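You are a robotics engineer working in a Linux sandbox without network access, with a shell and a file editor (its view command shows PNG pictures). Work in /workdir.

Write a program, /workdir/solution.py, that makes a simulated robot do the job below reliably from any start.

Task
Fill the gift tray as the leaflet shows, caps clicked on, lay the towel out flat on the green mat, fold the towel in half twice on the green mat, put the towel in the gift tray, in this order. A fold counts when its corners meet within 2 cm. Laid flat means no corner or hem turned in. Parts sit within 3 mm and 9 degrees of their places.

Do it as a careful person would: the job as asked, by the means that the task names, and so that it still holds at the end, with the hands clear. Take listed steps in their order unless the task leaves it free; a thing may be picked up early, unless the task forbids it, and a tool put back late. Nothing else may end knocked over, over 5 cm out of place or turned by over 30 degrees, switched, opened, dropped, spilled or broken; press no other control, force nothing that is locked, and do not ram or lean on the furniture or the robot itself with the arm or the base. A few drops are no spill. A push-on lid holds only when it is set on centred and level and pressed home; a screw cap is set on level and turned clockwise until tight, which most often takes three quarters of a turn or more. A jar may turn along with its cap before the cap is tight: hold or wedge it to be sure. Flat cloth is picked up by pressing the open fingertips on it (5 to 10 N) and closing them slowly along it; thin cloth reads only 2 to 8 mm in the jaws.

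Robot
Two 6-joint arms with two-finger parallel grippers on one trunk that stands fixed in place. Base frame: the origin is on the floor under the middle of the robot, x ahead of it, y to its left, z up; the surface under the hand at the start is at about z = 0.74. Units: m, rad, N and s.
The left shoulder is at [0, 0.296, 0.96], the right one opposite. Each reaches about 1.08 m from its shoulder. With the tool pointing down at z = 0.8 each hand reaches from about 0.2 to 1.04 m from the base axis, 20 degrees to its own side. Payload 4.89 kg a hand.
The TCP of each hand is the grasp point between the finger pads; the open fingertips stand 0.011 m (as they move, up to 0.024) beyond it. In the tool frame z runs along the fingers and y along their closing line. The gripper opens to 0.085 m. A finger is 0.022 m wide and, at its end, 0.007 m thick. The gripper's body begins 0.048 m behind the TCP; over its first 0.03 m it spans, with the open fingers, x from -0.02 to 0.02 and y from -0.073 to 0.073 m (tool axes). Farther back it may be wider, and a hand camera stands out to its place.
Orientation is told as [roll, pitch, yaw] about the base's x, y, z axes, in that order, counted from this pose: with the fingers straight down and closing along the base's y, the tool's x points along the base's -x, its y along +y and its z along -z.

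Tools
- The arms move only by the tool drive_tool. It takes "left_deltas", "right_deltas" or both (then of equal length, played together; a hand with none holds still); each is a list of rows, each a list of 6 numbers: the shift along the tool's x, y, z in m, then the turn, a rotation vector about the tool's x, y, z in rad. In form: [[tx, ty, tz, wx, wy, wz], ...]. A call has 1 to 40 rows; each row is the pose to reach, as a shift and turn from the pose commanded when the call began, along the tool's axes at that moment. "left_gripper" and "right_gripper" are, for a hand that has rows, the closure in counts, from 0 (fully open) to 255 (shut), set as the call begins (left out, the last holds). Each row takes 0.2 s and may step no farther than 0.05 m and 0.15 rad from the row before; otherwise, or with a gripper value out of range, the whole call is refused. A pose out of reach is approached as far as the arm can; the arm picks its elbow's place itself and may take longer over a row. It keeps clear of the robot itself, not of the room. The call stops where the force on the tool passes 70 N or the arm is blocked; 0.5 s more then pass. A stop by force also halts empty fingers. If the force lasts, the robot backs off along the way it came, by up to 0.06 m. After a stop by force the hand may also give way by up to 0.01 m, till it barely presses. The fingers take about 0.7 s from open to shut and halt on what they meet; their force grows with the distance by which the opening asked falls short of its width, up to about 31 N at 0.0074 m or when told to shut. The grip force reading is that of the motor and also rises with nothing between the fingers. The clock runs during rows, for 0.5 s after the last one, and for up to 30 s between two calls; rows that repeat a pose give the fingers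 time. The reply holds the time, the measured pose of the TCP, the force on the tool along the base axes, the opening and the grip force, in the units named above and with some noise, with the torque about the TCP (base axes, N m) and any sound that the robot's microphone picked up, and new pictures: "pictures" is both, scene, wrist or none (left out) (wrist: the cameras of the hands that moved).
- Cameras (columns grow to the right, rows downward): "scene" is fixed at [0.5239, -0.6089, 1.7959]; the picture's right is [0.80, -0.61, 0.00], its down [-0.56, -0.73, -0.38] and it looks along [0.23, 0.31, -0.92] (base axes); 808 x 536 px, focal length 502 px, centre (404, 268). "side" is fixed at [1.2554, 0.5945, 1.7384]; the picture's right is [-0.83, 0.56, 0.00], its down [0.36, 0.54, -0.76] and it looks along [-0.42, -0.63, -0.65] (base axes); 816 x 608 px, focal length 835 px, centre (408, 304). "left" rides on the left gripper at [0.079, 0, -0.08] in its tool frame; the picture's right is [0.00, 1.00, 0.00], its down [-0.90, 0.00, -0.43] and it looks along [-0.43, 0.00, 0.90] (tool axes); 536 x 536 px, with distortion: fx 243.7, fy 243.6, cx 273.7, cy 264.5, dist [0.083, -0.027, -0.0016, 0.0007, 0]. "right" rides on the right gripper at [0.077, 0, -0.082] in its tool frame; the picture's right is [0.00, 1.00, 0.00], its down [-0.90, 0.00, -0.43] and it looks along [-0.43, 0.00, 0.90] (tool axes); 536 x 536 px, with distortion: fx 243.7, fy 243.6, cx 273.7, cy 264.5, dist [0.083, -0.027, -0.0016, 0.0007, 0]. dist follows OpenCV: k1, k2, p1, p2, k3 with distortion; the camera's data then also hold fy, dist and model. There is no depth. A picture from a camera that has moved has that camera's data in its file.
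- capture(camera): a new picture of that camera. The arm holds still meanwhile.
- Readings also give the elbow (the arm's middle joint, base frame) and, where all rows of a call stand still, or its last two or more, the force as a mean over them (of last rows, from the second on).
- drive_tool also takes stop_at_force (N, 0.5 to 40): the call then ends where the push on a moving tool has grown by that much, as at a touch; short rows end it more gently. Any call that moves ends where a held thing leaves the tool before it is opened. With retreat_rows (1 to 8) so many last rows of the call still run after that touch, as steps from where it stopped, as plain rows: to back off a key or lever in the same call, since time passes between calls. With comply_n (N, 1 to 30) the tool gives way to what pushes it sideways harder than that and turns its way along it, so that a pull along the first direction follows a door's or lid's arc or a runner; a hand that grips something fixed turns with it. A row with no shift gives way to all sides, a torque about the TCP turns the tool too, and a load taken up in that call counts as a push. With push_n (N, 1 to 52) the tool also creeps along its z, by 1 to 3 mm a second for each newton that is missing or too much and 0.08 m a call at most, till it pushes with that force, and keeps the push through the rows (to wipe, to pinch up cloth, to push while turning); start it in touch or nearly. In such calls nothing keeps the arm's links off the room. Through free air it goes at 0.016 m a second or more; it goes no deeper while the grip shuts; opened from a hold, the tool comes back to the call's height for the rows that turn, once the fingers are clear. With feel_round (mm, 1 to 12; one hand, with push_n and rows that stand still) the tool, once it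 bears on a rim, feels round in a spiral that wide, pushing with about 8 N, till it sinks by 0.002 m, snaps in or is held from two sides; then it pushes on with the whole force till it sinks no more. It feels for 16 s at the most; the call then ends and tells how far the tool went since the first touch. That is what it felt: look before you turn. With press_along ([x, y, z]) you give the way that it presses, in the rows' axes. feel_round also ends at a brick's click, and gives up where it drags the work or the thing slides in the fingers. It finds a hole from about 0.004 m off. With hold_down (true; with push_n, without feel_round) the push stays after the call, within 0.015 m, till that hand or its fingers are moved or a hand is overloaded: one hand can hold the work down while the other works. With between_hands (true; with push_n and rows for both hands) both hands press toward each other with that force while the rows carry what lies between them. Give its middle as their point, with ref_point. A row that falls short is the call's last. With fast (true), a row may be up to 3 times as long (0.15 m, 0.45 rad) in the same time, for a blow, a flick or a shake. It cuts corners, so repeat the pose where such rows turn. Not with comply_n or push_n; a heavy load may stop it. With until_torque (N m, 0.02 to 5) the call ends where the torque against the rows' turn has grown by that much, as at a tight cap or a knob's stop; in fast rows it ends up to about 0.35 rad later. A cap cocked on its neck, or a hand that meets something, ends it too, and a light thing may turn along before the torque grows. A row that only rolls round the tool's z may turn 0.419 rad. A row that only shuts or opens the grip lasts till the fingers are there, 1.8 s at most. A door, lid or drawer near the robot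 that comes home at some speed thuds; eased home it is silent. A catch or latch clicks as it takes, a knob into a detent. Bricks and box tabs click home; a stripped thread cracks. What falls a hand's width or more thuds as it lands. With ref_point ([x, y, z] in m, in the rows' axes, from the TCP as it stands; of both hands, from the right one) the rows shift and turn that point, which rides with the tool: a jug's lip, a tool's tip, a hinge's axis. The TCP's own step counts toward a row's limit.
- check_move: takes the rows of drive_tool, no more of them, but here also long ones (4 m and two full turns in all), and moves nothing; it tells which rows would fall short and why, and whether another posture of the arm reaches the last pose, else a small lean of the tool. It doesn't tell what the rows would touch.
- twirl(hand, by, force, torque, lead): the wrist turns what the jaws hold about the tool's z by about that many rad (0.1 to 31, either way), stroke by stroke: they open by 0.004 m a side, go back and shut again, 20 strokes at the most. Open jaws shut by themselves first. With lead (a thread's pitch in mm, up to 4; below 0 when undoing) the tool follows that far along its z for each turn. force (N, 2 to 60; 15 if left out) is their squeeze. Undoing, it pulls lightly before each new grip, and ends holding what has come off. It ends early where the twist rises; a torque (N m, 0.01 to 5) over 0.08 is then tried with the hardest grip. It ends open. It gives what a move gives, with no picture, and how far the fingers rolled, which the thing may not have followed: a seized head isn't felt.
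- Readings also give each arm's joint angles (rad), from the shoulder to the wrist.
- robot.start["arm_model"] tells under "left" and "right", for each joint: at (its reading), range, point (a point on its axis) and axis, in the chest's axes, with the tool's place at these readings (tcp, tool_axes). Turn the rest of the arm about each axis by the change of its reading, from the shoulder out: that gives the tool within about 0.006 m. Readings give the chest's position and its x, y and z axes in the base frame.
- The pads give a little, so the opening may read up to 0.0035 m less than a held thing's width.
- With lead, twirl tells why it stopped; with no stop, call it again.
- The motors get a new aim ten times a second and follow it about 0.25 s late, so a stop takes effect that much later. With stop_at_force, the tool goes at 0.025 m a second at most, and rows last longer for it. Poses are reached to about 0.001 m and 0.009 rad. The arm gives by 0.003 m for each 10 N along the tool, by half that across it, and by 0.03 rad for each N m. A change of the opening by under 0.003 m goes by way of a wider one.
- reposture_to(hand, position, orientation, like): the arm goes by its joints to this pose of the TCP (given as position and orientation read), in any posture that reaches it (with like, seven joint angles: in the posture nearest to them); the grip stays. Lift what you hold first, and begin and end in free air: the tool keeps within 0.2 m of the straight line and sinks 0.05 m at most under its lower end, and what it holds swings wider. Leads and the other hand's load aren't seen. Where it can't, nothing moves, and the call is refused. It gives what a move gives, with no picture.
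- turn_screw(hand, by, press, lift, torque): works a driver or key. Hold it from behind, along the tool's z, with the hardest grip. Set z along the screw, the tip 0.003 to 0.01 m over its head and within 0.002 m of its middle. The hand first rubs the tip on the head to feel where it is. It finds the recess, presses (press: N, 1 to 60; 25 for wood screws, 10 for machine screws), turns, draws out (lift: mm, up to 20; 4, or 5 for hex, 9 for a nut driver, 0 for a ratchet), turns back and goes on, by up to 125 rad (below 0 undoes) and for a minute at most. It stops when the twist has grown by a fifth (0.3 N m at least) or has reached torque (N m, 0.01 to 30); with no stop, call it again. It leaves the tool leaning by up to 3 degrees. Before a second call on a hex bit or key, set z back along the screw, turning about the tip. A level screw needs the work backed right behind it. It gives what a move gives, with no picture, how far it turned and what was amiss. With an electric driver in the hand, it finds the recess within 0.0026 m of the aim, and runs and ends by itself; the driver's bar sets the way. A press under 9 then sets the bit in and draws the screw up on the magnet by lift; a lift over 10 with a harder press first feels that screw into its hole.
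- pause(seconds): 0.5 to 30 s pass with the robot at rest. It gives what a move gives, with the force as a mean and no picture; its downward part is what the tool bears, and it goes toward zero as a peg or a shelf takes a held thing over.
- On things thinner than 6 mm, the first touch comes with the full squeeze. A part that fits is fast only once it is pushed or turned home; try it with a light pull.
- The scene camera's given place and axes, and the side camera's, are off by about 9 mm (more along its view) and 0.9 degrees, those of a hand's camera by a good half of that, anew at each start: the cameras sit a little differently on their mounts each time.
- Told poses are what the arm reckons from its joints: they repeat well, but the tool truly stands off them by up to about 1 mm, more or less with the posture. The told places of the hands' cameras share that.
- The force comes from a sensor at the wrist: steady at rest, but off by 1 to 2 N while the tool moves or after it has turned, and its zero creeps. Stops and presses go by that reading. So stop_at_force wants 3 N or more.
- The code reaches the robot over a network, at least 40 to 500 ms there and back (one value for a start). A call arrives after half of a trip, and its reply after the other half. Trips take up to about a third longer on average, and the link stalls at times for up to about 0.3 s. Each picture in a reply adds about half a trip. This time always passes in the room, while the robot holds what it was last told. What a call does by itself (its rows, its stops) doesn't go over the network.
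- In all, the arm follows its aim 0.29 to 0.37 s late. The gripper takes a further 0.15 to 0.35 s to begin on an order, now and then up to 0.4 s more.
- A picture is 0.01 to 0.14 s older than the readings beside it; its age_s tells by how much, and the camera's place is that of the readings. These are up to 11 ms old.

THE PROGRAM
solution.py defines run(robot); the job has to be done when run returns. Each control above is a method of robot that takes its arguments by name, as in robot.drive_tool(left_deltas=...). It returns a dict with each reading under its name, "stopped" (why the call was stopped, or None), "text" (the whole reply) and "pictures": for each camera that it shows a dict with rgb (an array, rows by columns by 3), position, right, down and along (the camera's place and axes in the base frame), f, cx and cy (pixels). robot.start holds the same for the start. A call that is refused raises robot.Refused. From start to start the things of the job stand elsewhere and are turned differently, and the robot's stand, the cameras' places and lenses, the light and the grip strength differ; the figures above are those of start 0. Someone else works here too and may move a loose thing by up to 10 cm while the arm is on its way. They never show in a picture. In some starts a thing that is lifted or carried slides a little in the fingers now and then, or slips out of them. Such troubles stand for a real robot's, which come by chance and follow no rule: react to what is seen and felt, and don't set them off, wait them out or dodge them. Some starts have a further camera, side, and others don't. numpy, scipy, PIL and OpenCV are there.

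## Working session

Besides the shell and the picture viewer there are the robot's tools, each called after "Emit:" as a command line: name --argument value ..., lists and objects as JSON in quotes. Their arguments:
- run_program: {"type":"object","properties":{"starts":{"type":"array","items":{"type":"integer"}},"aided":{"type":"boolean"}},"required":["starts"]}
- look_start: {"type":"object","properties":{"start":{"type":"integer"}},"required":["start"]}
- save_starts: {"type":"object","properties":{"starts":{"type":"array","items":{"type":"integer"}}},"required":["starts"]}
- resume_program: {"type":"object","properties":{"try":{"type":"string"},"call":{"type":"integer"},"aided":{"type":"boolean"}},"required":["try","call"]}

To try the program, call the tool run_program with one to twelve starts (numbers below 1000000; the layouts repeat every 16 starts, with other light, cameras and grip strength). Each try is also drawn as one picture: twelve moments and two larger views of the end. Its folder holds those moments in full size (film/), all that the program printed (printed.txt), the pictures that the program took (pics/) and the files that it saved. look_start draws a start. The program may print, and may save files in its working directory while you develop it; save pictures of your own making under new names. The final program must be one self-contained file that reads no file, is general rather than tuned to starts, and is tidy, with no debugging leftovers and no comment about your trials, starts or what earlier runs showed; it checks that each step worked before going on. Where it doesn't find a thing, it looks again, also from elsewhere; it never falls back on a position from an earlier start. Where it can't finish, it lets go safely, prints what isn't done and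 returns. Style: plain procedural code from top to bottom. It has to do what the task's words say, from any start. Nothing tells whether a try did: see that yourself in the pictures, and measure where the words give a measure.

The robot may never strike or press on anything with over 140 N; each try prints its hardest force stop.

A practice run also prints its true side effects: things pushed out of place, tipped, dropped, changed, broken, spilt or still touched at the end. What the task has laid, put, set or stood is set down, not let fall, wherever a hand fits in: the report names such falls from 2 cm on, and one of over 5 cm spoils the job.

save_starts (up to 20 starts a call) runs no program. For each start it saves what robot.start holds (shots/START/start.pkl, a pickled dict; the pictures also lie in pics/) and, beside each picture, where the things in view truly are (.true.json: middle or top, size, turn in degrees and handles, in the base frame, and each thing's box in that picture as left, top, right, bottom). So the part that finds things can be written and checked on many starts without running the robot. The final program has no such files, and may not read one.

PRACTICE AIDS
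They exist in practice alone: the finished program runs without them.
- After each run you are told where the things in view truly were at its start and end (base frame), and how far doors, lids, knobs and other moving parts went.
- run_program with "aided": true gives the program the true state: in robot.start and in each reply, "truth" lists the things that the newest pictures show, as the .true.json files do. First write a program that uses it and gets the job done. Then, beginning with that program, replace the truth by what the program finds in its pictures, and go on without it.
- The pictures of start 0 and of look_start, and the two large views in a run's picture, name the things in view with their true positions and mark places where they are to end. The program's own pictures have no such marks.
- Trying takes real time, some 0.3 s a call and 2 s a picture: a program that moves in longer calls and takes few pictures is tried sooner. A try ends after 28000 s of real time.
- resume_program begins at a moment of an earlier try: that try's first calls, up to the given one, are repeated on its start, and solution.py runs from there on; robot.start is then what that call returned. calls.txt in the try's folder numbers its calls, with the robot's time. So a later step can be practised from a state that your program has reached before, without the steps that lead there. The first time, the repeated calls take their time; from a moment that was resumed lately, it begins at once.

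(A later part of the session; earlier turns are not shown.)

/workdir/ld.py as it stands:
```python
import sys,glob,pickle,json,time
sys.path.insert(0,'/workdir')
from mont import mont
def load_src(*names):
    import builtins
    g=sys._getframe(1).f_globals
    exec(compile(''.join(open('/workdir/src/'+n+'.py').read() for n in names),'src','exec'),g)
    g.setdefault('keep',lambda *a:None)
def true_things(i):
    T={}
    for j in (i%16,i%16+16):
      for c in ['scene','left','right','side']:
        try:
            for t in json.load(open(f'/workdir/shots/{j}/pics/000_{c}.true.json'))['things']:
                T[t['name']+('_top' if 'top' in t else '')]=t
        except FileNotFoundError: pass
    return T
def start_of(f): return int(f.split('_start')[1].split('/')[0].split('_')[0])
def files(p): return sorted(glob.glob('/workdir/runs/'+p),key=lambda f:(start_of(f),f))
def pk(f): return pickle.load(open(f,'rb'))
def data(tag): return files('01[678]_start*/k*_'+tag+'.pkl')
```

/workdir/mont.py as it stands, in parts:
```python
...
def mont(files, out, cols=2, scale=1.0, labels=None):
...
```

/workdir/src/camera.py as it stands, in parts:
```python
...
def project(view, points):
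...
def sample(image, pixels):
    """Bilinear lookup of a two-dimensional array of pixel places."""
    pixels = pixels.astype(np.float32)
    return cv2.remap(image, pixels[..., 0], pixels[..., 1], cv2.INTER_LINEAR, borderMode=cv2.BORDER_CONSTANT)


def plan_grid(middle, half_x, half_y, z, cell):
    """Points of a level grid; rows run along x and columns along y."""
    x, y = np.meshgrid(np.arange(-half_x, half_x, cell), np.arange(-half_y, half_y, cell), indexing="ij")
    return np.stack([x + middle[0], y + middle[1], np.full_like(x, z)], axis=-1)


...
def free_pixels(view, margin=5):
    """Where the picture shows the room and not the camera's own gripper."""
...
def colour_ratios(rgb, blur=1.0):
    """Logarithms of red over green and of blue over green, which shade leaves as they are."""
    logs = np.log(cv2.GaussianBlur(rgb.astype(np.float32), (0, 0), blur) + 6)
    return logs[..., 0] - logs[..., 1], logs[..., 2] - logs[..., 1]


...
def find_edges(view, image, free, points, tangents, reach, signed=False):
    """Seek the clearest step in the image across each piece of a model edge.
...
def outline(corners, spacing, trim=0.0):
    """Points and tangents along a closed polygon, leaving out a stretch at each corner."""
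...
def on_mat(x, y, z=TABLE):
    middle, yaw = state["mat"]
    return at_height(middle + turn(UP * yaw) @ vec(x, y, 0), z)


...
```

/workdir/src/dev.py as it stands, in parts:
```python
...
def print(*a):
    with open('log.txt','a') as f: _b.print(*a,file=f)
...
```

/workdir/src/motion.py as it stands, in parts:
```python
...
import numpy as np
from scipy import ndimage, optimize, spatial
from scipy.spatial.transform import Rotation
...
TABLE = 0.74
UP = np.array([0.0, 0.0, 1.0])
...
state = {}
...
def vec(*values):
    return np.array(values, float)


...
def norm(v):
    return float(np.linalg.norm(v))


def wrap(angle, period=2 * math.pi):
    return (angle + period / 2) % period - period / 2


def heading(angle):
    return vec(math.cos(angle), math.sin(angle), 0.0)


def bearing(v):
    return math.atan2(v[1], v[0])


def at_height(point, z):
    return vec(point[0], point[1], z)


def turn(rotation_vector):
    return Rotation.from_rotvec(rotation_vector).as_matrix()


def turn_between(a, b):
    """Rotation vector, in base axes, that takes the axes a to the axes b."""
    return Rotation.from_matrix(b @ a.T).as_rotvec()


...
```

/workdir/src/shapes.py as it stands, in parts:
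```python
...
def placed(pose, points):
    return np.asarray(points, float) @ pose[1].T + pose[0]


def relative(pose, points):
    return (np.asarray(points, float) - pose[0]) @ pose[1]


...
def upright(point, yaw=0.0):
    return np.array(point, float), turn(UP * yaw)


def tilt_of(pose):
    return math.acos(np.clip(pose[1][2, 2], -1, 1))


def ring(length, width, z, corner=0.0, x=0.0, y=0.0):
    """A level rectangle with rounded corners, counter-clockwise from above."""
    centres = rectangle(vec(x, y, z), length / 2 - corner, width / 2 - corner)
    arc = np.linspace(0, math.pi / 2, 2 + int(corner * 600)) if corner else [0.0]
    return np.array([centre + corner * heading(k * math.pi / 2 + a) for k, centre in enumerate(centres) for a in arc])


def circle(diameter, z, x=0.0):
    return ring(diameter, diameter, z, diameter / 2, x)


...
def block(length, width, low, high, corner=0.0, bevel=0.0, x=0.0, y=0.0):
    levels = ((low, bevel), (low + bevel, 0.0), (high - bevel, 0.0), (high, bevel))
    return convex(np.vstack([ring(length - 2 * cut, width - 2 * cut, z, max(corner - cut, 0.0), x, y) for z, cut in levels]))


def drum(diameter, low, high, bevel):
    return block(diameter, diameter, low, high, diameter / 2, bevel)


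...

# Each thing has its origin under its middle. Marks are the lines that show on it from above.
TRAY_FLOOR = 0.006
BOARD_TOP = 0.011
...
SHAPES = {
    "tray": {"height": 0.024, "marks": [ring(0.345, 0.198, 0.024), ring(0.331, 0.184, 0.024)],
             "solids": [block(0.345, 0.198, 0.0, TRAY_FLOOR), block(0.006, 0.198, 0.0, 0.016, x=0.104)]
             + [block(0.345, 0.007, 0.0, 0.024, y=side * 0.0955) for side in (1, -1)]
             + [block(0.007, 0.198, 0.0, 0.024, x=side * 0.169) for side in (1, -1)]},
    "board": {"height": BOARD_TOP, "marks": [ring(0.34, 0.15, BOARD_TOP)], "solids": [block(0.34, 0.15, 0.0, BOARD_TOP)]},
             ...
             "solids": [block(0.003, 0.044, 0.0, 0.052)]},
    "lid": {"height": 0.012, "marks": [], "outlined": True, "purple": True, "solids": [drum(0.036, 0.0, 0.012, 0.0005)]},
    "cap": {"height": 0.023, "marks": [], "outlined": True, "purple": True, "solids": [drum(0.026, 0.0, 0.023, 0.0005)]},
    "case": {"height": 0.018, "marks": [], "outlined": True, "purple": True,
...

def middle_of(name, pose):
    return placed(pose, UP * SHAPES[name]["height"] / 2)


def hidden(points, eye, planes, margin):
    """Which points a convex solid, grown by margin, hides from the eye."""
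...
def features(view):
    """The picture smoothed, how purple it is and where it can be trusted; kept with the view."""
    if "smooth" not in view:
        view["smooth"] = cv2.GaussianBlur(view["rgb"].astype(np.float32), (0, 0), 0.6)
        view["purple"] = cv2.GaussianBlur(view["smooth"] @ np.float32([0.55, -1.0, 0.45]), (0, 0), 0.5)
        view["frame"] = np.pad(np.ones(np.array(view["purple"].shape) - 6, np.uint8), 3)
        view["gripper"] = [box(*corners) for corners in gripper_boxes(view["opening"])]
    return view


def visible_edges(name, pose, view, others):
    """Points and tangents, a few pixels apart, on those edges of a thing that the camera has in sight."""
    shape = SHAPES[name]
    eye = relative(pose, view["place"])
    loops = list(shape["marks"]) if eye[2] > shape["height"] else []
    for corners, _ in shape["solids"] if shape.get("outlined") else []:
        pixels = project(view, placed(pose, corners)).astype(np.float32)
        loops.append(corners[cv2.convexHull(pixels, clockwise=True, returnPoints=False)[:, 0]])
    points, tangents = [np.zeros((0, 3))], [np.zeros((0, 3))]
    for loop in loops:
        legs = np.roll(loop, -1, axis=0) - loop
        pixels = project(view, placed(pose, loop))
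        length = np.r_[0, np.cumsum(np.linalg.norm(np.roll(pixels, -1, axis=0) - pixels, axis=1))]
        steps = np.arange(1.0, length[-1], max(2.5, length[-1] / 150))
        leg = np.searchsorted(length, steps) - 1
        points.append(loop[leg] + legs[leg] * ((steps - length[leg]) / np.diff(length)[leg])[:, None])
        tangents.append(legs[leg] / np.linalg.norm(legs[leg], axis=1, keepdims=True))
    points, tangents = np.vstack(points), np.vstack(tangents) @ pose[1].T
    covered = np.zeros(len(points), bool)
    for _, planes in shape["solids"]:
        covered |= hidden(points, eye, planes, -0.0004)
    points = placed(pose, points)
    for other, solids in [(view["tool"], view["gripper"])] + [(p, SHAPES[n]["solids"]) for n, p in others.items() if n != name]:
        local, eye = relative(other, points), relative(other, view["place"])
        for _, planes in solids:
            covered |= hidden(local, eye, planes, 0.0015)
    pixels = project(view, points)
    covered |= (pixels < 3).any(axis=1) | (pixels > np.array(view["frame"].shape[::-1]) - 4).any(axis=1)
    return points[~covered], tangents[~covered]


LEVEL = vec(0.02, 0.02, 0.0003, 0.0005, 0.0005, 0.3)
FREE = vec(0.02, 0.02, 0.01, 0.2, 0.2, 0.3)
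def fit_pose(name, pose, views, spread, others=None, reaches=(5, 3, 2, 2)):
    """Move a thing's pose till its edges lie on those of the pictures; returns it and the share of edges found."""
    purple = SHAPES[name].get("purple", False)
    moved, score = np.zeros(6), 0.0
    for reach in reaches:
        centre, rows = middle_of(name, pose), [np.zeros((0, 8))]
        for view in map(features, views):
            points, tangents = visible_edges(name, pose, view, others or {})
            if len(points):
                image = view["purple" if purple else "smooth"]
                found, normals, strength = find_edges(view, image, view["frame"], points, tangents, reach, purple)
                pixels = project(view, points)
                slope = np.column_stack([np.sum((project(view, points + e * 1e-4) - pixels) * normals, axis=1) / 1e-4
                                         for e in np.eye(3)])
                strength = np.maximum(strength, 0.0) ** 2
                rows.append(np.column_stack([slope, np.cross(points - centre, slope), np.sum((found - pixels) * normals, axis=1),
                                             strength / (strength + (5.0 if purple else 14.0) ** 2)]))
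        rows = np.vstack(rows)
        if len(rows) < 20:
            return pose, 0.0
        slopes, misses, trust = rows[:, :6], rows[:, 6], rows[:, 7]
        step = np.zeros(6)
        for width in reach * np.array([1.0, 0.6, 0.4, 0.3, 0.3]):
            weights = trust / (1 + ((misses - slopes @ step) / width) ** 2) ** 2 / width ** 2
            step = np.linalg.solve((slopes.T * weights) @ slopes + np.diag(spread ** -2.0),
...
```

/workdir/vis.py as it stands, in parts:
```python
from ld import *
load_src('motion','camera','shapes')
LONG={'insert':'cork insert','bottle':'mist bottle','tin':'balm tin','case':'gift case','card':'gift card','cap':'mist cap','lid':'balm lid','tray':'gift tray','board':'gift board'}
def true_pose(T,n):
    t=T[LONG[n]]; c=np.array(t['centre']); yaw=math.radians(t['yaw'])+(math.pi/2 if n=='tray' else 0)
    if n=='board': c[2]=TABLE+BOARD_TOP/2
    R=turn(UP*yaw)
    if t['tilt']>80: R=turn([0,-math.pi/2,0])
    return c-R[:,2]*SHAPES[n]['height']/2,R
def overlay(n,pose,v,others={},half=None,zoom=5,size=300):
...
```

```bash
cd /workdir && python - <<'EOF'
s=open('src/shapes.py').read()
s=s.replace('''    """The picture smoothed, how purple it is and where it can be trusted; kept with the view."""
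    if "smooth" not in view:
        view["smooth"] = cv2.GaussianBlur(view["rgb"].astype(np.float32), (0, 0), 0.6)
        view["purple"] = cv2.GaussianBlur(view["smooth"] @ np.float32([0.55, -1.0, 0.45]), (0, 0), 0.5)
        view["frame"] = np.pad(np.ones(np.array(view["purple"].shape) - 6, np.uint8), 3)
''','''    """Keep with a view its picture, smoothed and with a fourth channel for purple, and the gripper as it stood."""
    if "smooth" not in view:
        smooth = cv2.GaussianBlur(view["rgb"].astype(np.float32), (0, 0), 0.6)
        smooth = (smooth / 130) ** GAMMA * 130 / GAMMA
        view["smooth"] = np.dstack([smooth, cv2.GaussianBlur(smooth @ np.float32([1.1, -2.0, 0.9]), (0, 0), 0.8)])
        view["frame"] = np.pad(np.ones(np.array(smooth.shape[:2]) - 6, np.uint8), 3)
''')
s=s.replace('''    purple = SHAPES[name].get("purple", False)
''','')
s=s.replace('''                image = view["purple" if purple else "smooth"]
                found, normals, strength = find_edges(view, image, view["frame"], points, tangents, reach, purple)
''','''                found, normals, strength = find_edges(view, view["smooth"], view["frame"], points, tangents, reach)
''')
s=s.replace("(5.0 if purple else 14.0) ** 2","14.0 ** 2")
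s=s.replace('''    for other, solids in [(view["tool"], view["gripper"])] + [(p, SHAPES[n]["solids"]) for n, p in others.items() if n != name]:
        local, eye = relative(other, points), relative(other, view["place"])
        for _, planes in solids:
            covered |= hidden(local, eye, planes, 0.0015)
''','''    covers = [(view["tool"], view["gripper"], 0.0015)]
    covers += [(others[n], SHAPES[n]["solids"], -0.002 if n in ("tray", "board") else 0.0015) for n in others if n != name]
    for other, solids, margin in covers:
        local, eye = relative(other, points), relative(other, view["place"])
        for _, planes in solids:
            covered |= hidden(local, eye, planes, margin)
''')
s=s.replace('''"marks": [], "outlined": True, "purple": True, "solids": [drum(0.036''','''"marks": [circle(0.0355, 0.012)], "outlined": True, "solids": [drum(0.036''')
s=s.replace('''"marks": [], "outlined": True, "purple": True, "solids": [drum(0.026''','''"marks": [circle(0.0255, 0.023)], "outlined": True, "solids": [drum(0.026''')
s=s.replace('''"marks": [], "outlined": True, "purple": True,
''','''"marks": [ring(0.033, 0.033, 0.018, 0.006), ring(0.01, 0.01, 0.018, y=0.011)], "outlined": True,
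''')
s=s.replace("TRAY_FLOOR = 0.006","GAMMA = 1.0\nTRAY_FLOOR = 0.006")
open('src/shapes.py','w').write(s)
EOF
cat > t3.py <<'EOF'
from vis import *
D={n:[(f,)+pk(f) for f in data(n)] for n in ['insert','tin','bottle','card','lid','cap','case']}
for GAMMA in (1.0,1.6,2.2):
  ims=[]
  print('gamma',GAMMA)
  for n in D:
    E=[];t0=time.time()
    for f,vs,T in D[n]:
        if 0<T[LONG[n]]['tilt']<80: continue
        vs=[dict(v) for v in vs]
        p0=true_pose(T,n)
        oth={k:true_pose(T,k) for k in LONG if LONG[k] in T and not 0<T[LONG[k]]['tilt']<80}
        p,s=fit_pose(n,p0,vs,FREE,oth,(2,2,2))
        E.append(np.r_[(middle_of(n,p)-middle_of(n,p0))*1000,np.degrees(turn_between(p0[1],p[1])),s])
        if start_of(f) in (5,30) and GAMMA==1: ims+=[overlay(n,p,v,oth) for v in vs[-2:]]
    E=np.array(E); print(n.ljust(6),'mean',E.mean(0).round(2),'sd',E.std(0).round(2),'min score',E[:,6].min().round(2))
  if ims: mont(ims[4:],'v/a.png',6,1)
EOF
python t3.py
```

```text
gamma 1.0
insert mean [-0.14  0.33 -0.92 -0.33 -0.33  0.03  0.61] sd [0.47 0.31 0.49 0.49 0.29 0.3  0.05] min score 0.53
tin    mean [ 0.73 -0.22 -2.69  0.18 -0.63  1.32  0.49] sd [0.72 0.5  1.97 1.01 1.98 3.47 0.05] min score 0.41
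bottle mean [ 0.26  0.14 -1.57 -0.22  0.21 -0.67  0.56] sd [0.54 0.44 0.37 0.12 0.14 3.62 0.03] min score 0.49
card   mean [ 0.38  0.05 -1.21  0.12 -0.5  -0.07  0.7 ] sd [0.54 0.5  0.5  0.36 0.34 0.21 0.04] min score 0.65
lid    mean [ 0.68 -0.04 -3.05  2.62 -0.03  0.44  0.69] sd [0.57 0.56 0.72 1.97 1.47 1.61 0.05] min score 0.6
cap    mean [ 0.42 -0.02 -1.46 -1.33  0.07 -0.73  0.64] sd [0.56 0.45 0.71 3.04 0.54 4.92 0.06] min score 0.56
case   mean [ 0.24 -0.01 -2.25 -0.58  0.68 -0.52  0.54] sd [0.59 0.48 0.51 1.77 2.26 0.82 0.03] min score 0.48
gamma 1.6
insert mean [-0.14  0.33 -0.92 -0.33 -0.33  0.03  0.61] sd [0.47 0.31 0.49 0.49 0.29 0.3  0.05] min score 0.53
tin    mean [ 0.73 -0.22 -2.69  0.18 -0.63  1.32  0.49] sd [0.72 0.5  1.97 1.01 1.98 3.47 0.05] min score 0.41
bottle mean [ 0.26  0.14 -1.57 -0.22  0.21 -0.67  0.56] sd [0.54 0.44 0.37 0.12 0.14 3.62 0.03] min score 0.49
card   mean [ 0.38  0.05 -1.21  0.12 -0.5  -0.07  0.7 ] sd [0.54 0.5  0.5  0.36 0.34 0.21 0.04] min score 0.65
lid    mean [ 0.68 -0.04 -3.05  2.62 -0.03  0.44  0.69] sd [0.57 0.56 0.72 1.97 1.47 1.61 0.05] min score 0.6
cap    mean [ 0.42 -0.02 -1.46 -1.33  0.07 -0.73  0.64] sd [0.56 0.45 0.71 3.04 0.54 4.92 0.06] min score 0.56
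case   mean [ 0.24 -0.01 -2.25 -0.58  0.68 -0.52  0.54] sd [0.59 0.48 0.51 1.77 2.26 0.82 0.03] min score 0.48
gamma 2.2
insert mean [-0.14  0.33 -0.92 -0.33 -0.33  0.03  0.61] sd [0.47 0.31 0.49 0.49 0.29 0.3  0.05] min score 0.53
tin    mean [ 0.73 -0.22 -2.69  0.18 -0.63  1.32  0.49] sd [0.72 0.5  1.97 1.01 1.98 3.47 0.05] min score 0.41
bottle mean [ 0.26  0.14 -1.57 -0.22  0.21 -0.67  0.56] sd [0.54 0.44 0.37 0.12 0.14 3.62 0.03] min score 0.49
card   mean [ 0.38  0.05 -1.21  0.12 -0.5  -0.07  0.7 ] sd [0.54 0.5  0.5  0.36 0.34 0.21 0.04] min score 0.65
lid    mean [ 0.68 -0.04 -3.05  2.62 -0.03  0.44  0.69] sd [0.57 0.56 0.72 1.97 1.47 1.61 0.05] min score 0.6
cap    mean [ 0.42 -0.02 -1.46 -1.33  0.07 -0.73  0.64] sd [0.56 0.45 0.71 3.04 0.54 4.92 0.06] min score 0.56
case   mean [ 0.24 -0.01 -2.25 -0.58  0.68 -0.52  0.54] sd [0.59 0.48 0.51 1.77 2.26 0.82 0.03] min score 0.48
```

View /workdir/v/a.png

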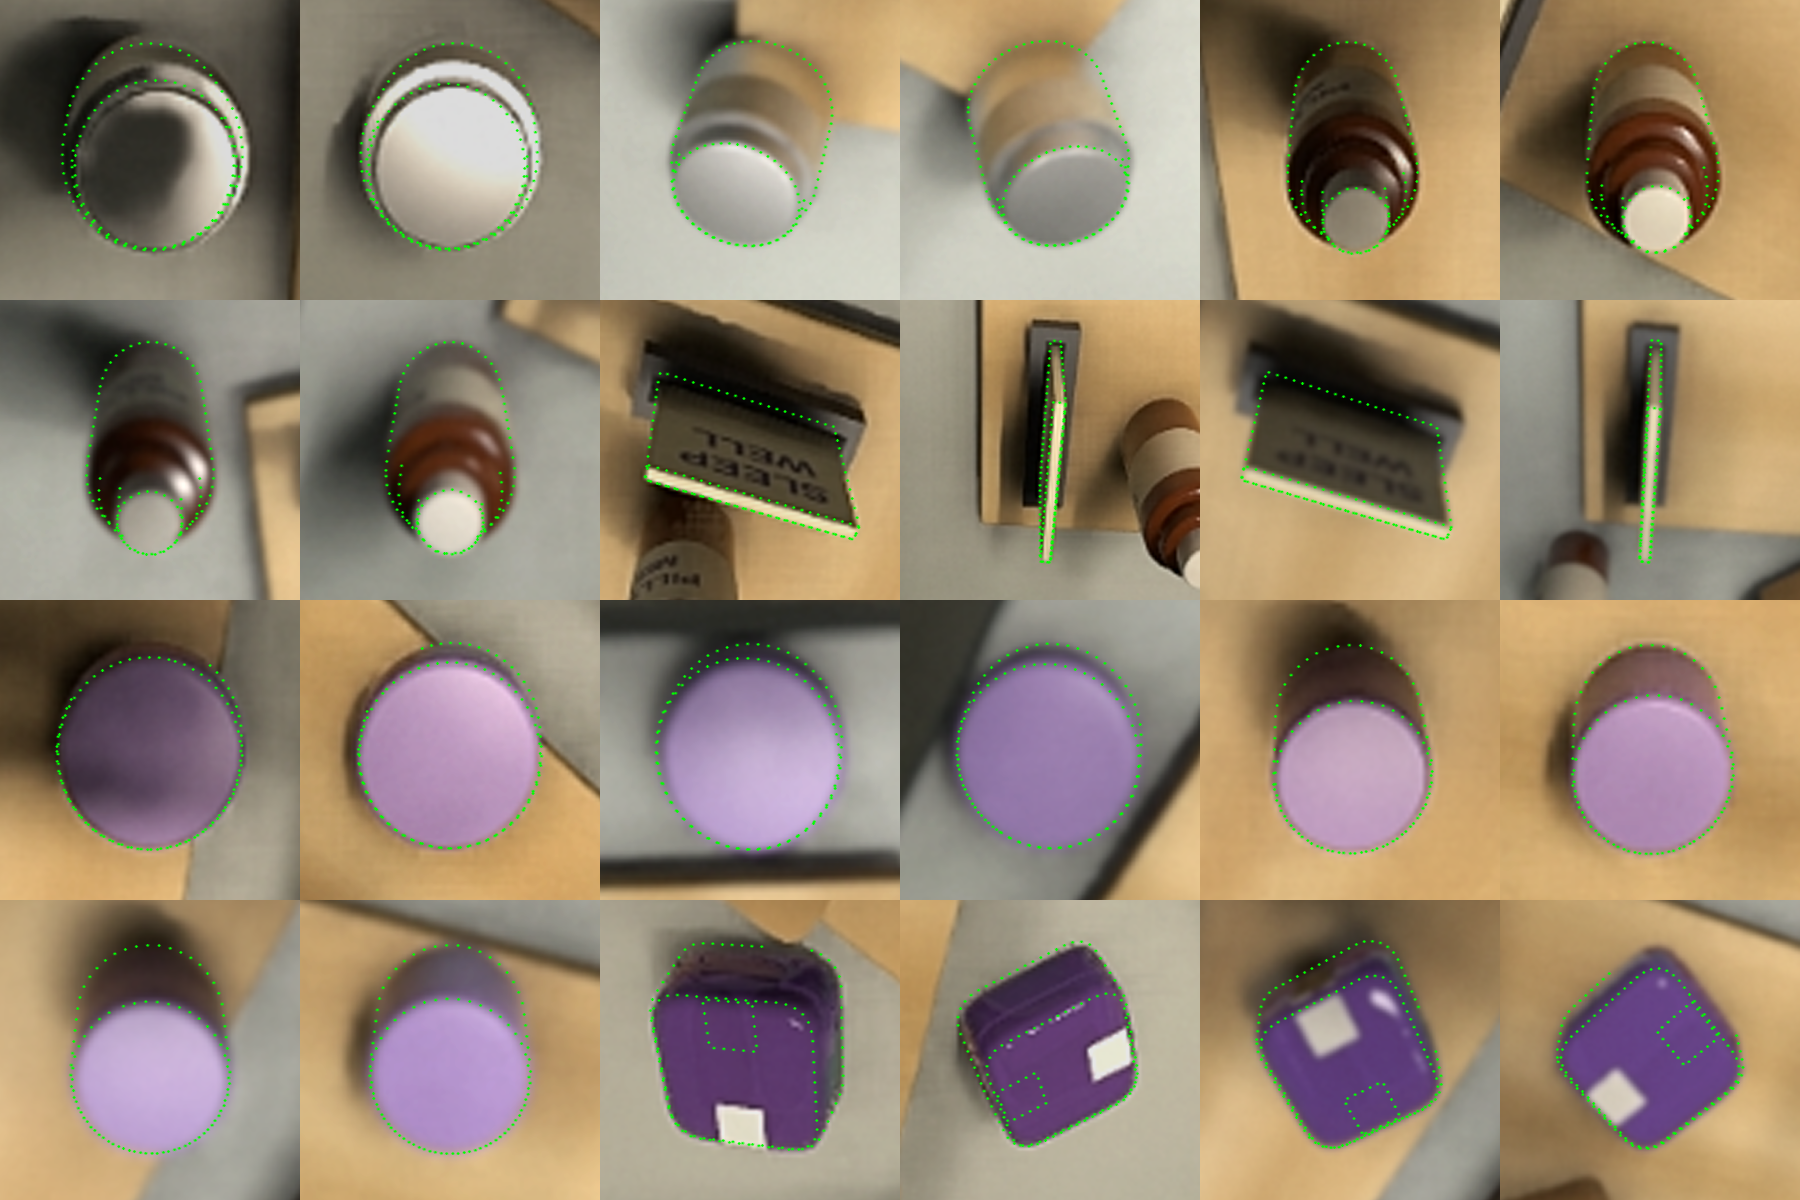

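```bash
cd /workdir && sed -i 's/ring(0.01, 0.01, 0.018, y=0.011)/ring(0.01, 0.01, 0.018, y=-0.011)/' src/shapes.py && cat > tune.py <<'EOF'
import os; os.environ['OMP_NUM_THREADS']='1'; os.environ['OPENBLAS_NUM_THREADS']='1'
import vis
from vis import *
cv2.setNumThreads(1)
vis.GAMMA=float(sys.argv[1])
M={
'insert':(dict(L=181,W=55,sx=-76.3,sw=4,sl=45,qx=-40,q=36.5,tx=11.5,td=35,bx=60.5,bd=27),lambda p:dict(marks=[ring(p['L'],p['W'],0.032,0.003),ring(p['sw'],p['sl'],0.032,x=p['sx']),ring(p['q'],p['q'],0.032,x=p['qx']),circle(p['td'],0.032,p['tx']),circle(p['bd'],0.032,p['bx'])])),
'tin':(dict(D=34,h=25,d=30,m=29,b=1),lambda p:dict(marks=[circle(p['m'],0.032)],solids=[drum(p['D'],0,p['h'],abs(p['b'])+1e-5),drum(p['d'],0.02,0.032,0.0006)])),
'bottle':(dict(D=26,h=58,b=2,d=20,h2=67,b2=1,n=12),lambda p:dict(marks=[circle(p['n'],0.08)],solids=[drum(p['D'],0,p['h'],abs(p['b'])+1e-5),drum(p['d'],0.05,p['h2'],abs(p['b2'])+1e-5),drum(p['n'],0.06,0.08,0.0003)])),
'lid':(dict(D=36,m=35.5,b=0.5),lambda p:dict(marks=[circle(p['m'],0.012)],solids=[drum(p['D'],0,0.012,abs(p['b'])+1e-5)])),
'cap':(dict(D=26,m=25.5,b=0.5),lambda p:dict(marks=[circle(p['m'],0.023)],solids=[drum(p['D'],0,0.023,abs(p['b'])+1e-5)])),
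'case':(dict(D=35,c=7,b=1.5,q=10,y=-11,z=18),lambda p:dict(marks=[ring(p['q'],p['q'],p['z'],y=p['y'])],solids=[block(p['D'],p['D'],0,0.018,p['c'],abs(p['b'])+1e-5)])),
}
for n in sys.argv[2:]:
    par,make=M[n]; par={k:v/1000 for k,v in par.items()}
    D=[]
    for f in data(n):
        vs,T=pk(f)
        if 0<T[LONG[n]]['tilt']<80: continue
        sv=pk(glob.glob(os.path.dirname(f)+'/k*survey.pkl')[0])[0]
        p0=true_pose(T,n); p0=(p0[0]-UP*0.001,p0[1]); c=middle_of(n,p0)
        sv=sorted([v for v in sv if len(visible_edges(n,p0,features(v),{})[0])>20],key=lambda v:norm(v['place']-c))[:2]
        oth={k:true_pose(T,k) for k in ('insert','bottle') if not 0<T[LONG[k]]['tilt']<80}
        D.append([vs+sv,p0,p0,oth])
    D=D[::2] if n=='insert' else D
    S=vec(0.02,0.02,0.01,0.003,0.003,0.3)
    def ev(par,upd=False):
        SHAPES[n].update(make(par)); tot=[]
        for d in D:
            p,s=fit_pose(n,d[1],d[0],S,d[3],(2,2) if upd else (2,)); tot.append(s)
            if upd: d[1]=p
        return np.mean(tot)
    for rnd,h in enumerate((0.0005,0.0003)):
        s0=ev(par,True)
        for k in par:
            hh=h*(3 if k in('h','h2','c','z') else 1)
            for it in range(3):
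                s0=ev(par); a,b=ev({**par,k:par[k]-hh}),ev({**par,k:par[k]+hh})
                cur=2*s0-a-b
                d=np.clip(0.5*(b-a)/cur,-1,1) if cur>0 else np.sign(b-a)
                par[k]+=d*hh
                if abs(d)<0.9: break
    s0=ev(par,True)
    E=np.array([(d[1][0]-d[2][0])*1000 for d in D])
    print(sys.argv[1],n,round(s0,3),{k:round(float(v)*1000,2) for k,v in par.items()},E.mean(0).round(2),E.std(0).round(2),flush=True)
EOF
(timeout 560 python tune.py 1.0 lid cap tin case bottle insert > v/t1.txt 2>&1 &  timeout 560 python tune.py 2.0 lid cap tin case bottle insert > v/t2.txt 2>&1; wait); cat v/t1.txt v/t2.txt
```

```text
1.0 lid 0.659 {'D': 35.48, 'm': 34.68, 'b': 0.52} [ 0.28  0.06 -0.7 ] [0.55 0.57 0.83]
1.0 cap 0.669 {'D': 25.47, 'm': 24.97, 'b': 0.39} [0.26 0.3  0.12] [0.58 0.74 0.53]
1.0 tin 0.549 {'D': 34.21, 'h': 28.17, 'd': 27.94, 'm': 27.91, 'b': 1.61} [ 0.17  0.25 -0.17] [0.89 0.6  1.04]
1.0 case 0.741 {'D': 34.48, 'c': 7.22, 'b': 1.98, 'q': 10.14, 'y': -10.75, 'z': 18.37} [ 0.22  0.14 -0.47] [0.55 0.52 0.5 ]
1.0 bottle 0.689 {'D': 26.03, 'h': 62.34, 'b': 1.93, 'd': 18.5, 'h2': 62.97, 'b2': 1.9, 'n': 11.81} [ 0.19 -0.01 -0.43] [0.56 0.52 0.74]
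1.0 insert 0.726 {'L': 182.06, 'W': 55.36, 'sx': -76.28, 'sw': 3.35, 'sl': 45.31, 'qx': -40.3, 'q': 37.29, 'tx': 11.4, 'td': 35.62, 'bx': 61.33, 'bd': 27.34} [ 0.23  0.3  -0.58] [0.31 0.33 0.36]
2.0 lid 0.561 {'D': 35.23, 'm': 34.19, 'b': 0.12} [ 0.29  0.1  -0.89] [0.55 0.6  0.94]
2.0 cap 0.584 {'D': 25.15, 'm': 24.55, 'b': 0.17} [0.29 0.44 0.05] [0.56 0.81 0.58]
2.0 tin 0.517 {'D': 34.12, 'h': 28.85, 'd': 27.89, 'm': 27.77, 'b': 1.61} [ 0.18  0.23 -0.29] [0.89 0.61 1.13]
2.0 case 0.69 {'D': 34.81, 'c': 7.26, 'b': 1.86, 'q': 9.8, 'y': -10.76, 'z': 18.5} [ 0.22  0.12 -0.52] [0.54 0.51 0.49]
2.0 bottle 0.638 {'D': 26.33, 'h': 62.89, 'b': 2.32, 'd': 18.5, 'h2': 62.96, 'b2': 1.0, 'n': 11.48} [ 0.15 -0.03 -0.36] [0.6  0.51 0.72]
2.0 insert 0.701 {'L': 182.13, 'W': 55.14, 'sx': -76.17, 'sw': 4.25, 'sl': 46.19, 'qx': -40.26, 'q': 37.77, 'tx': 11.47, 'td': 36.18, 'bx': 61.5, 'bd': 27.67} [ 0.38  0.46 -0.45] [0.35 0.38 0.35]
```

```bash
cd /workdir && python - <<'EOF'
s=open('src/shapes.py').read()
a=s.index("# Each thing has its origin"); b=s.index("def middle_of")
s=s[:a]+'''# Each thing has its origin under its middle. Marks are the lines that show on it from above, and its tint is the
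# colour of its top as colour_ratios gives it.
TRAY_FLOOR = 0.006
BOARD_TOP = 0.011
POCKETS = {"card": -0.076, "case": -0.0401, "tin": 0.0114, "bottle": 0.061}
SHAPES = {
    "tray": {"height": 0.024, "tint": (0.45, -0.4), "marks": [ring(0.345, 0.198, 0.024), ring(0.331, 0.184, 0.024)],
             "solids": [block(0.345, 0.198, 0.0, TRAY_FLOOR), block(0.006, 0.198, 0.0, 0.016, x=0.104)]
             + [block(0.345, 0.007, 0.0, 0.024, y=side * 0.0955) for side in (1, -1)]
             + [block(0.007, 0.198, 0.0, 0.024, x=side * 0.169) for side in (1, -1)]},
    "board": {"height": BOARD_TOP, "tint": (0.27, -0.45), "marks": [ring(0.34, 0.15, BOARD_TOP)],
              "solids": [block(0.34, 0.15, 0.0, BOARD_TOP)]},
    "insert": {"height": 0.032, "tint": (0.33, -0.5), "solids": [block(0.181, 0.055, 0.0, 0.032)],
               "marks": [ring(0.1813, 0.0552, 0.032, 0.003), ring(0.0036, 0.0451, 0.032, x=POCKETS["card"]),
                         ring(0.0371, 0.0371, 0.032, x=POCKETS["case"]), circle(0.0354, 0.032, POCKETS["tin"]),
                         circle(0.0272, 0.032, POCKETS["bottle"])]},
    "bottle": {"height": 0.08, "tint": (0.05, -0.1), "marks": [circle(0.0118, 0.08)],
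               "solids": [drum(0.026, 0.0, 0.062, 0.0018), drum(0.0185, 0.05, 0.068, 0.001), drum(0.0118, 0.06, 0.08, 0.0003)]},
    "card": {"height": 0.052, "tint": (0.1, -0.25), "marks": [ring(0.003, 0.044, 0.052)],
             "solids": [block(0.003, 0.044, 0.0, 0.052)]},
    "case": {"height": 0.018, "tint": (0.5, 0.7), "solids": [block(0.0345, 0.0345, 0.0, 0.018, 0.007, 0.002)],
             "marks": [ring(0.0101, 0.0101, 0.018, y=-0.0108)]},
    "lid": {"height": 0.012, "tint": (0.2, 0.3), "marks": [circle(0.0347, 0.012)], "solids": [drum(0.0355, 0.0, 0.012, 0.0005)]},
    "cap": {"height": 0.023, "tint": (0.2, 0.3), "marks": [circle(0.025, 0.023)], "solids": [drum(0.0255, 0.0, 0.023, 0.0004)]},
    "tin": {"height": 0.032, "tint": (0.05, -0.05), "marks": [circle(0.028, 0.032)],
            "solids": [drum(0.034, 0.0, 0.028, 0.0016), drum(0.0284, 0.02, 0.032, 0.0005)]},
}
FLAT_THINGS = ("tray", "board")
PURPLE = ("case", "lid", "cap")
ROUND = ("bottle", "tin", "lid", "cap")


'''+s[b:]
s=s.replace('''        smooth = (smooth / 130) ** GAMMA * 130 / GAMMA
''','')
s=s.replace('''shape["solids"] if shape.get("outlined") else []''','''shape["solids"] if name not in FLAT_THINGS + ("insert",) else []''')
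s=s.replace('''if n in ("tray", "board") else''','''if n in FLAT_THINGS else''')
s=s.replace('''        view["gripper"] =''','''        view["free"] = free_pixels(view)
        view["tints"] = np.dstack(colour_ratios(view["rgb"]))
        view["gripper"] =''')
s=s.replace("LEVEL = vec(0.02, 0.02, 0.0003,","LEVEL = vec(0.02, 0.02, 0.0002,")
open('src/shapes.py','w').write(s)
EOF
cat > src/find.py <<'EOF'


# ---------------------------------------------------------------- searching the table for a thing

CELL = 0.002


def search_grid(z):
    return plan_grid(on_mat(0.05, -0.56), 0.32, 0.32, z, CELL)


def mean_from_above(views, z, measure):
    """Bring the views down on a level grid and average a measure of them wherever they see it."""
    grid, total, count = search_grid(z), 0.0, 0.0
    for view in map(features, views):
        pixels = project(view, grid)
        seen = cv2.erode(sample(view["free"], pixels), np.ones((3, 3)))
        total, count = total + seen * measure(view, pixels), count + seen
    return total / np.maximum(count, 2.5)


def edge_direction(view, pixels):
    """Edges as complex numbers: the size tells how clear they are and the angle is twice that of their normal."""
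    logs = np.log(sample(view["smooth"][..., :3], pixels) + 20)
    tensor = ((cv2.Sobel(logs, cv2.CV_32F, 0, 1) + 1j * cv2.Sobel(logs, cv2.CV_32F, 1, 0)) ** 2).sum(axis=2)
    return tensor / (np.abs(tensor) + 0.25)


def is_purple(view, pixels):
    tints = sample(view["tints"], pixels)
    return (tints[..., 1] > 0.12) & (tints[..., 0] > 0.03)


def peaks(score, count):
    rows, columns = np.nonzero(score == ndimage.maximum_filter(score, 11))
    order = np.argsort(-score[rows, columns])[:count]
    return zip(rows[order], columns[order])


def mark_matches(name, views, floor, yaws, count):
    """The upright poses on a level floor at which a thing's marks best match the edges that the views agree on."""
    grid = search_grid(floor)
    field = fft.fft2(mean_from_above(views, floor + SHAPES[name]["height"], edge_direction))
    points, tangents = map(np.vstack, zip(*[outline(mark, CELL / 2) for mark in SHAPES[name]["marks"]]))
    spacing = np.minimum(np.linalg.norm(points - np.roll(points, 1, axis=0), axis=1), CELL)
    best, best_yaw = np.full(grid.shape[:2], -np.inf), np.zeros(grid.shape[:2])
    for yaw in yaws:
        cells = np.round(points @ turn(UP * yaw).T / CELL).astype(int)
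        pattern = np.zeros(grid.shape[:2], np.complex64)
        np.add.at(pattern, (cells[:, 0], cells[:, 1]), -spacing * (tangents[:, 0] + 1j * tangents[:, 1]) ** 2 * np.exp(2j * yaw))
        score = fft.ifft2(field * fft.fft2(pattern).conj()).real
        best, best_yaw = np.maximum(score, best), np.where(score > best, yaw, best_yaw)
    return [upright(grid[cell], best_yaw[cell]) for cell in peaks(best, count)]


def floor_under(point, things):
    """The height of the board, the tray's floor or the table at a place."""
    for name, height in (("board", BOARD_TOP), ("tray", TRAY_FLOOR)):
        if name in things and (np.abs(relative(things[name], point)) <= SHAPES[name]["marks"][0].max(axis=0))[:2].all():
            return TABLE + height
    return TABLE


def posed_about_middle(name, middle, axes):
    return middle - axes[:, 2] * SHAPES[name]["height"] / 2, axes


def first_guesses(name, views, things):
    """Rough poses that are worth a closer fit."""
    if name in FLAT_THINGS:
        return mark_matches(name, views, TABLE, state["mat"][1] + np.arange(-0.3, 0.3, 0.015), 2)
    if name not in PURPLE:
        yaws = [0.0] if name in ROUND else np.arange(0, math.pi * (1 if name == "card" else 2), 0.05)
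        floors = (TABLE, TABLE + BOARD_TOP / 2, TABLE + BOARD_TOP)
        return [pose for floor in floors for pose in mark_matches(name, views, floor, yaws, 4 if name in ROUND else 2)]
    guesses = []
    purple = cv2.GaussianBlur(mean_from_above(views, TABLE + 0.018, is_purple).astype(np.float32), (0, 0), 4)
    for cell in peaks(purple, 6):
        point = search_grid(TABLE)[cell]
        if purple[cell] > 0.2:
            foot = at_height(point, floor_under(point, things))
            guesses += [upright(foot, yaw) for yaw in (np.arange(12) * math.pi / 6 if name == "case" else [0.0])]
            if name == "cap":
                guesses += [posed_about_middle(name, foot + UP * 0.013, turn(heading(yaw) * math.pi / 2))
                            for yaw in np.arange(4) * math.pi / 4]
    return guesses


def has_its_tint(name, pose, views):
    if name in FLAT_THINGS:
        return True
    spot = middle_of(name, pose) if name in PURPLE else placed(pose, UP * SHAPES[name]["height"])
    spots = [(view, project(view, spot)[None, None]) for view in map(features, views)]
    tints = [sample(view["tints"], pixel)[0, 0] for view, pixel in spots if sample(view["free"], pixel)[0, 0]]
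    return bool(tints) and norm(np.median(tints, axis=0) - SHAPES[name]["tint"]) < 0.3


def depth_inside(name, pose, points):
    """How deep points lie inside a thing; below zero they are at least that far outside."""
    local = relative(pose, points)
    return np.max([-(local @ planes[:, :3].T + planes[:, 3]).max(axis=-1) for _, planes in SHAPES[name]["solids"]], axis=0)


def best_views(views, point, count):
    """The views that have a point in sight, the nearest first."""
    seeing = [view for view in map(features, views) if sample(view["free"], project(view, point)[None, None])[0, 0]]
    return sorted(seeing, key=lambda view: norm(view["place"] - point))[:count]


def levelled(name, pose, things):
    """The pose upright on whatever is under it."""
    middle = middle_of(name, pose)
    floor = TABLE if name in FLAT_THINGS else floor_under(middle, things)
    return upright(at_height(middle, floor), bearing(pose[1][:, 0] + np.cross(pose[1][:, 1], UP)))


def settle(name, pose, views, things):
    """The best fit near a rough pose: upright on its floor, unless a tilted pose is clearly better."""
    level, level_score = fit_pose(name, levelled(name, pose, things), views, LEVEL, things)
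    if name in FLAT_THINGS:
        return level, level_score
    size = np.abs(SHAPES[name]["solids"][0][0]).max()
    middle = middle_of(name, pose)
    tries = [pose] + [posed_about_middle(name, middle, turn(pose[1] @ heading(k * math.pi / 2) * 0.008 / size) @ pose[1])
                      for k in range(4)]
    pose = max((fit_pose(name, start, views, FREE, things, (6, 4, 2)) for start in tries), key=lambda fit: fit[1])[0]
    pose, score = fit_pose(name, pose, views, FREE, things, (2, 2))
    return (pose, score) if tilt_of(pose) > 0.003 / size and score > level_score + 0.03 else (level, level_score)


def search(name, views, things):
    """The pose of a thing in the views, or None; things are the poses of the others, as far as they are known."""
    others = {other: pose for other, pose in things.items() if other != name}
    fits = []
    for pose in first_guesses(name, views, others):
        middle = middle_of(name, pose)
        if not any(depth_inside(other, others[other], middle) > -0.004 for other in others if other not in FLAT_THINGS):
            seeing = views if name in FLAT_THINGS else best_views(views, middle, 4)
            if len(seeing) > 1 and has_its_tint(name, pose, seeing):
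                fits.append(fit_pose(name, pose, seeing, FREE, others, (5, 3, 2)) + (seeing,))
    fits = [settle(name, pose, seeing, others) for pose, _, seeing in sorted(fits, key=lambda fit: -fit[1])[:2]]
    state["dev_fits"] = fits
    pose, score = max(fits, key=lambda fit: fit[1], default=(None, 0.0))
    return pose if score > 0.3 else None
EOF
sed -i 's/from scipy import ndimage/from scipy import fft, ndimage/' src/motion.py
sed -i "s/load_src('motion','camera','shapes')/load_src('motion','camera','shapes','find')/" vis.py
cat > t5.py <<'EOF'
import os; os.environ['OMP_NUM_THREADS']='1'; os.environ['OPENBLAS_NUM_THREADS']='1'
from vis import *
cv2.setNumThreads(1)
k=int(sys.argv[1]); ims=[]
for f in data('survey')[k::2]:
    vs,mat,mount,T,sc=pk(f); state['mat']=mat
    things={}; t0=time.time(); line=''
    for n in SHAPES:
        p=search(n,vs,things)
        sc=[round(x[1],2) for x in state['dev_fits']]
        if p is None: line+=f' {n} NONE{sc}'; continue
        things[n]=p
        if LONG[n] not in T: continue
        p0=true_pose(T,n); e=norm(middle_of(n,p)-middle_of(n,p0))*1000
        ey=0 if n in ROUND else math.degrees(wrap(bearing(p[1][:,0])-bearing(p0[1][:,0]),math.pi if n in('card','board') else 2*math.pi))
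        et=math.degrees(tilt_of(p))-T[LONG[n]]['tilt']
        bad=e>2.5 or abs(ey)>3 or abs(et)>3
        line+=f' {n} {max(sc)}'+(f'!(e{e:.1f} y{ey:.0f} t{et:.0f} {sc})' if bad else '')
    print(start_of(f),f'{time.time()-t0:.0f}s',line,flush=True)
EOF
(python t5.py 0 > v/t1.txt 2>&1 & python t5.py 1 > v/t2.txt 2>&1; wait); cat v/t1.txt v/t2.txt
```

```text
0 6s  tray 0.55!(e3.7 y0 t0 [0.55, 0.53]) board 0.52 insert 0.71 bottle 0.56 card 0.42!(e48.7 y-0 t7 [0.42, 0.42]) case NONE[] lid 0.48 cap 0.61 tin 0.42
2 7s  tray 0.76 board 0.56 insert 0.7 bottle 0.6 card 0.7 case 0.7 lid 0.61 cap 0.57 tin 0.57
4 7s  tray 0.72 board 0.72 insert 0.73 bottle 0.64 card 0.68 case 0.66 lid 0.57 cap 0.55!(e1.1 y0 t3 [0.55, 0.4]) tin 0.56!(e1.9 y0 t6 [0.56, 0.52])
6 7s  tray 0.76 board 0.51 insert 0.74 bottle 0.52 card 0.75 case 0.45!(e1.2 y90 t0 [0.45, 0.44]) lid 0.64 cap 0.8 tin 0.51
24 7s  tray 0.77 board 0.47 insert 0.8 bottle 0.61 card 0.71!(e4.7 y0 t5 [0.71, 0.39]) case 0.76 lid 0.55 cap 0.63 tin 0.57
26 7s  tray 0.76 board 0.66 insert 0.8 bottle 0.63 card NONE[] case 0.73 lid 0.63 cap 0.65 tin 0.49
28 8s  tray 0.73 board 0.48 insert 0.7 bottle 0.7 card 0.57 case 0.76 lid 0.63 cap 0.55 tin 0.48!(e1.4 y0 t6 [0.48, 0.44])
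30 8s  tray 0.69 board 0.53 insert 0.6 bottle 0.54 card 0.54!(e352.9 y3 t52 [0.54, 0.37]) case 0.42!(e11.1 y177 t36 [0.38, 0.42]) lid 0.67 cap 0.63 tin 0.6
1 7s  tray 0.74 board 0.46 insert 0.77 bottle 0.53 card 0.68!(e15.1 y-1 t10 [0.65, 0.68]) case 0.76 lid 0.54 cap 0.67 tin 0.55
3 7s  tray 0.79 board 0.47 insert 0.73 bottle 0.61 card 0.71 case 0.77 lid 0.69 cap 0.65 tin 0.6
5 7s  tray 0.76 board 0.54 insert 0.75 bottle 0.64 card 0.67 case 0.78 lid 0.58 cap 0.67 tin 0.51
7 7s  tray 0.74 board 0.59 insert 0.77 bottle 0.53 card 0.68 case 0.72 lid 0.55 cap 0.37!(e310.8 y0 t100 [0.37, 0.37]) tin 0.45
25 7s  tray 0.73 board 0.61 insert 0.72 bottle 0.6 card 0.66 case 0.74 lid 0.52 cap 0.6 tin 0.46
27 7s  tray 0.75 board 0.6 insert 0.79 bottle 0.69 card 0.41!(e420.4 y9 t16 [0.41]) case NONE[0.27, 0.29] lid 0.68 cap 0.75 tin 0.56
29 8s  tray 0.78 board 0.52 insert 0.84 bottle 0.63 card 0.66 case 0.61 lid 0.48 cap 0.58 tin 0.45
31 8s  tray 0.79 board 0.52 insert 0.76 bottle 0.56 card 0.69 case 0.66 lid 0.62 cap 0.66 tin 0.45!(e4.5 y0 t7 [0.42, 0.45])
```

```bash
cd /workdir && cat > t6.py <<'EOF'
from vis import *
ims=[]
for s,n in ((0,'case'),(6,'case'),(27,'case'),(30,'case'),(7,'cap'),(0,'tray')):
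    f=[f for f in data('survey') if start_of(f)==s][0]
    vs,mat,mount,T,sc=pk(f); state['mat']=mat
    p0=true_pose(T,n); c=middle_of(n,p0)
    bv=best_views(vs,c,4)
    print(s,n,len(bv),[sample(v['tints'],project(v,c)[None,None])[0,0].round(2).tolist() for v in bv],fit_pose(n,p0,bv,FREE)[1])
    ims+=([overlay(n,p0,v,size=260) for v in bv]+[np.zeros((260,260,3),np.uint8)]*4)[:4]
mont(ims,'v/a.png',8,1)
EOF
python t6.py
```

```text
0 case 4 [[0.11999999731779099, -0.03999999910593033], [0.12999999523162842, -0.0], [0.17000000178813934, 0.10000000149011612], [0.10999999940395355, -0.05000000074505806]] 0.7367852424600078
6 case 3 [[0.4399999976158142, 0.6000000238418579], [0.4399999976158142, 0.6100000143051147], [0.25, 0.23999999463558197]] 0.7547680171480452
27 case 4 [[0.5, 0.550000011920929], [0.5199999809265137, 0.5899999737739563], [0.27000001072883606, 0.11999999731779099], [0.5099999904632568, 0.5899999737739563]] 0.7781738111719809
30 case 4 [[0.4000000059604645, 0.6600000262260437], [0.1599999964237213, 0.23999999463558197], [0.4000000059604645, 0.6700000166893005], [0.23999999463558197, 0.38999998569488525]] 0.7000264661444867
7 cap 4 [[0.23000000417232513, 0.17000000178813934], [0.20999999344348907, 0.1599999964237213], [0.25, 0.20999999344348907], [0.27000001072883606, 0.12999999523162842]] 0.780626165916591
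0 tray 4 [[0.3400000035762787, -0.3100000023841858], [0.3499999940395355, -0.3400000035762787], [0.4099999964237213, -0.44999998807907104], [0.4300000071525574, -0.49000000953674316]] 0.7394515703561734
```

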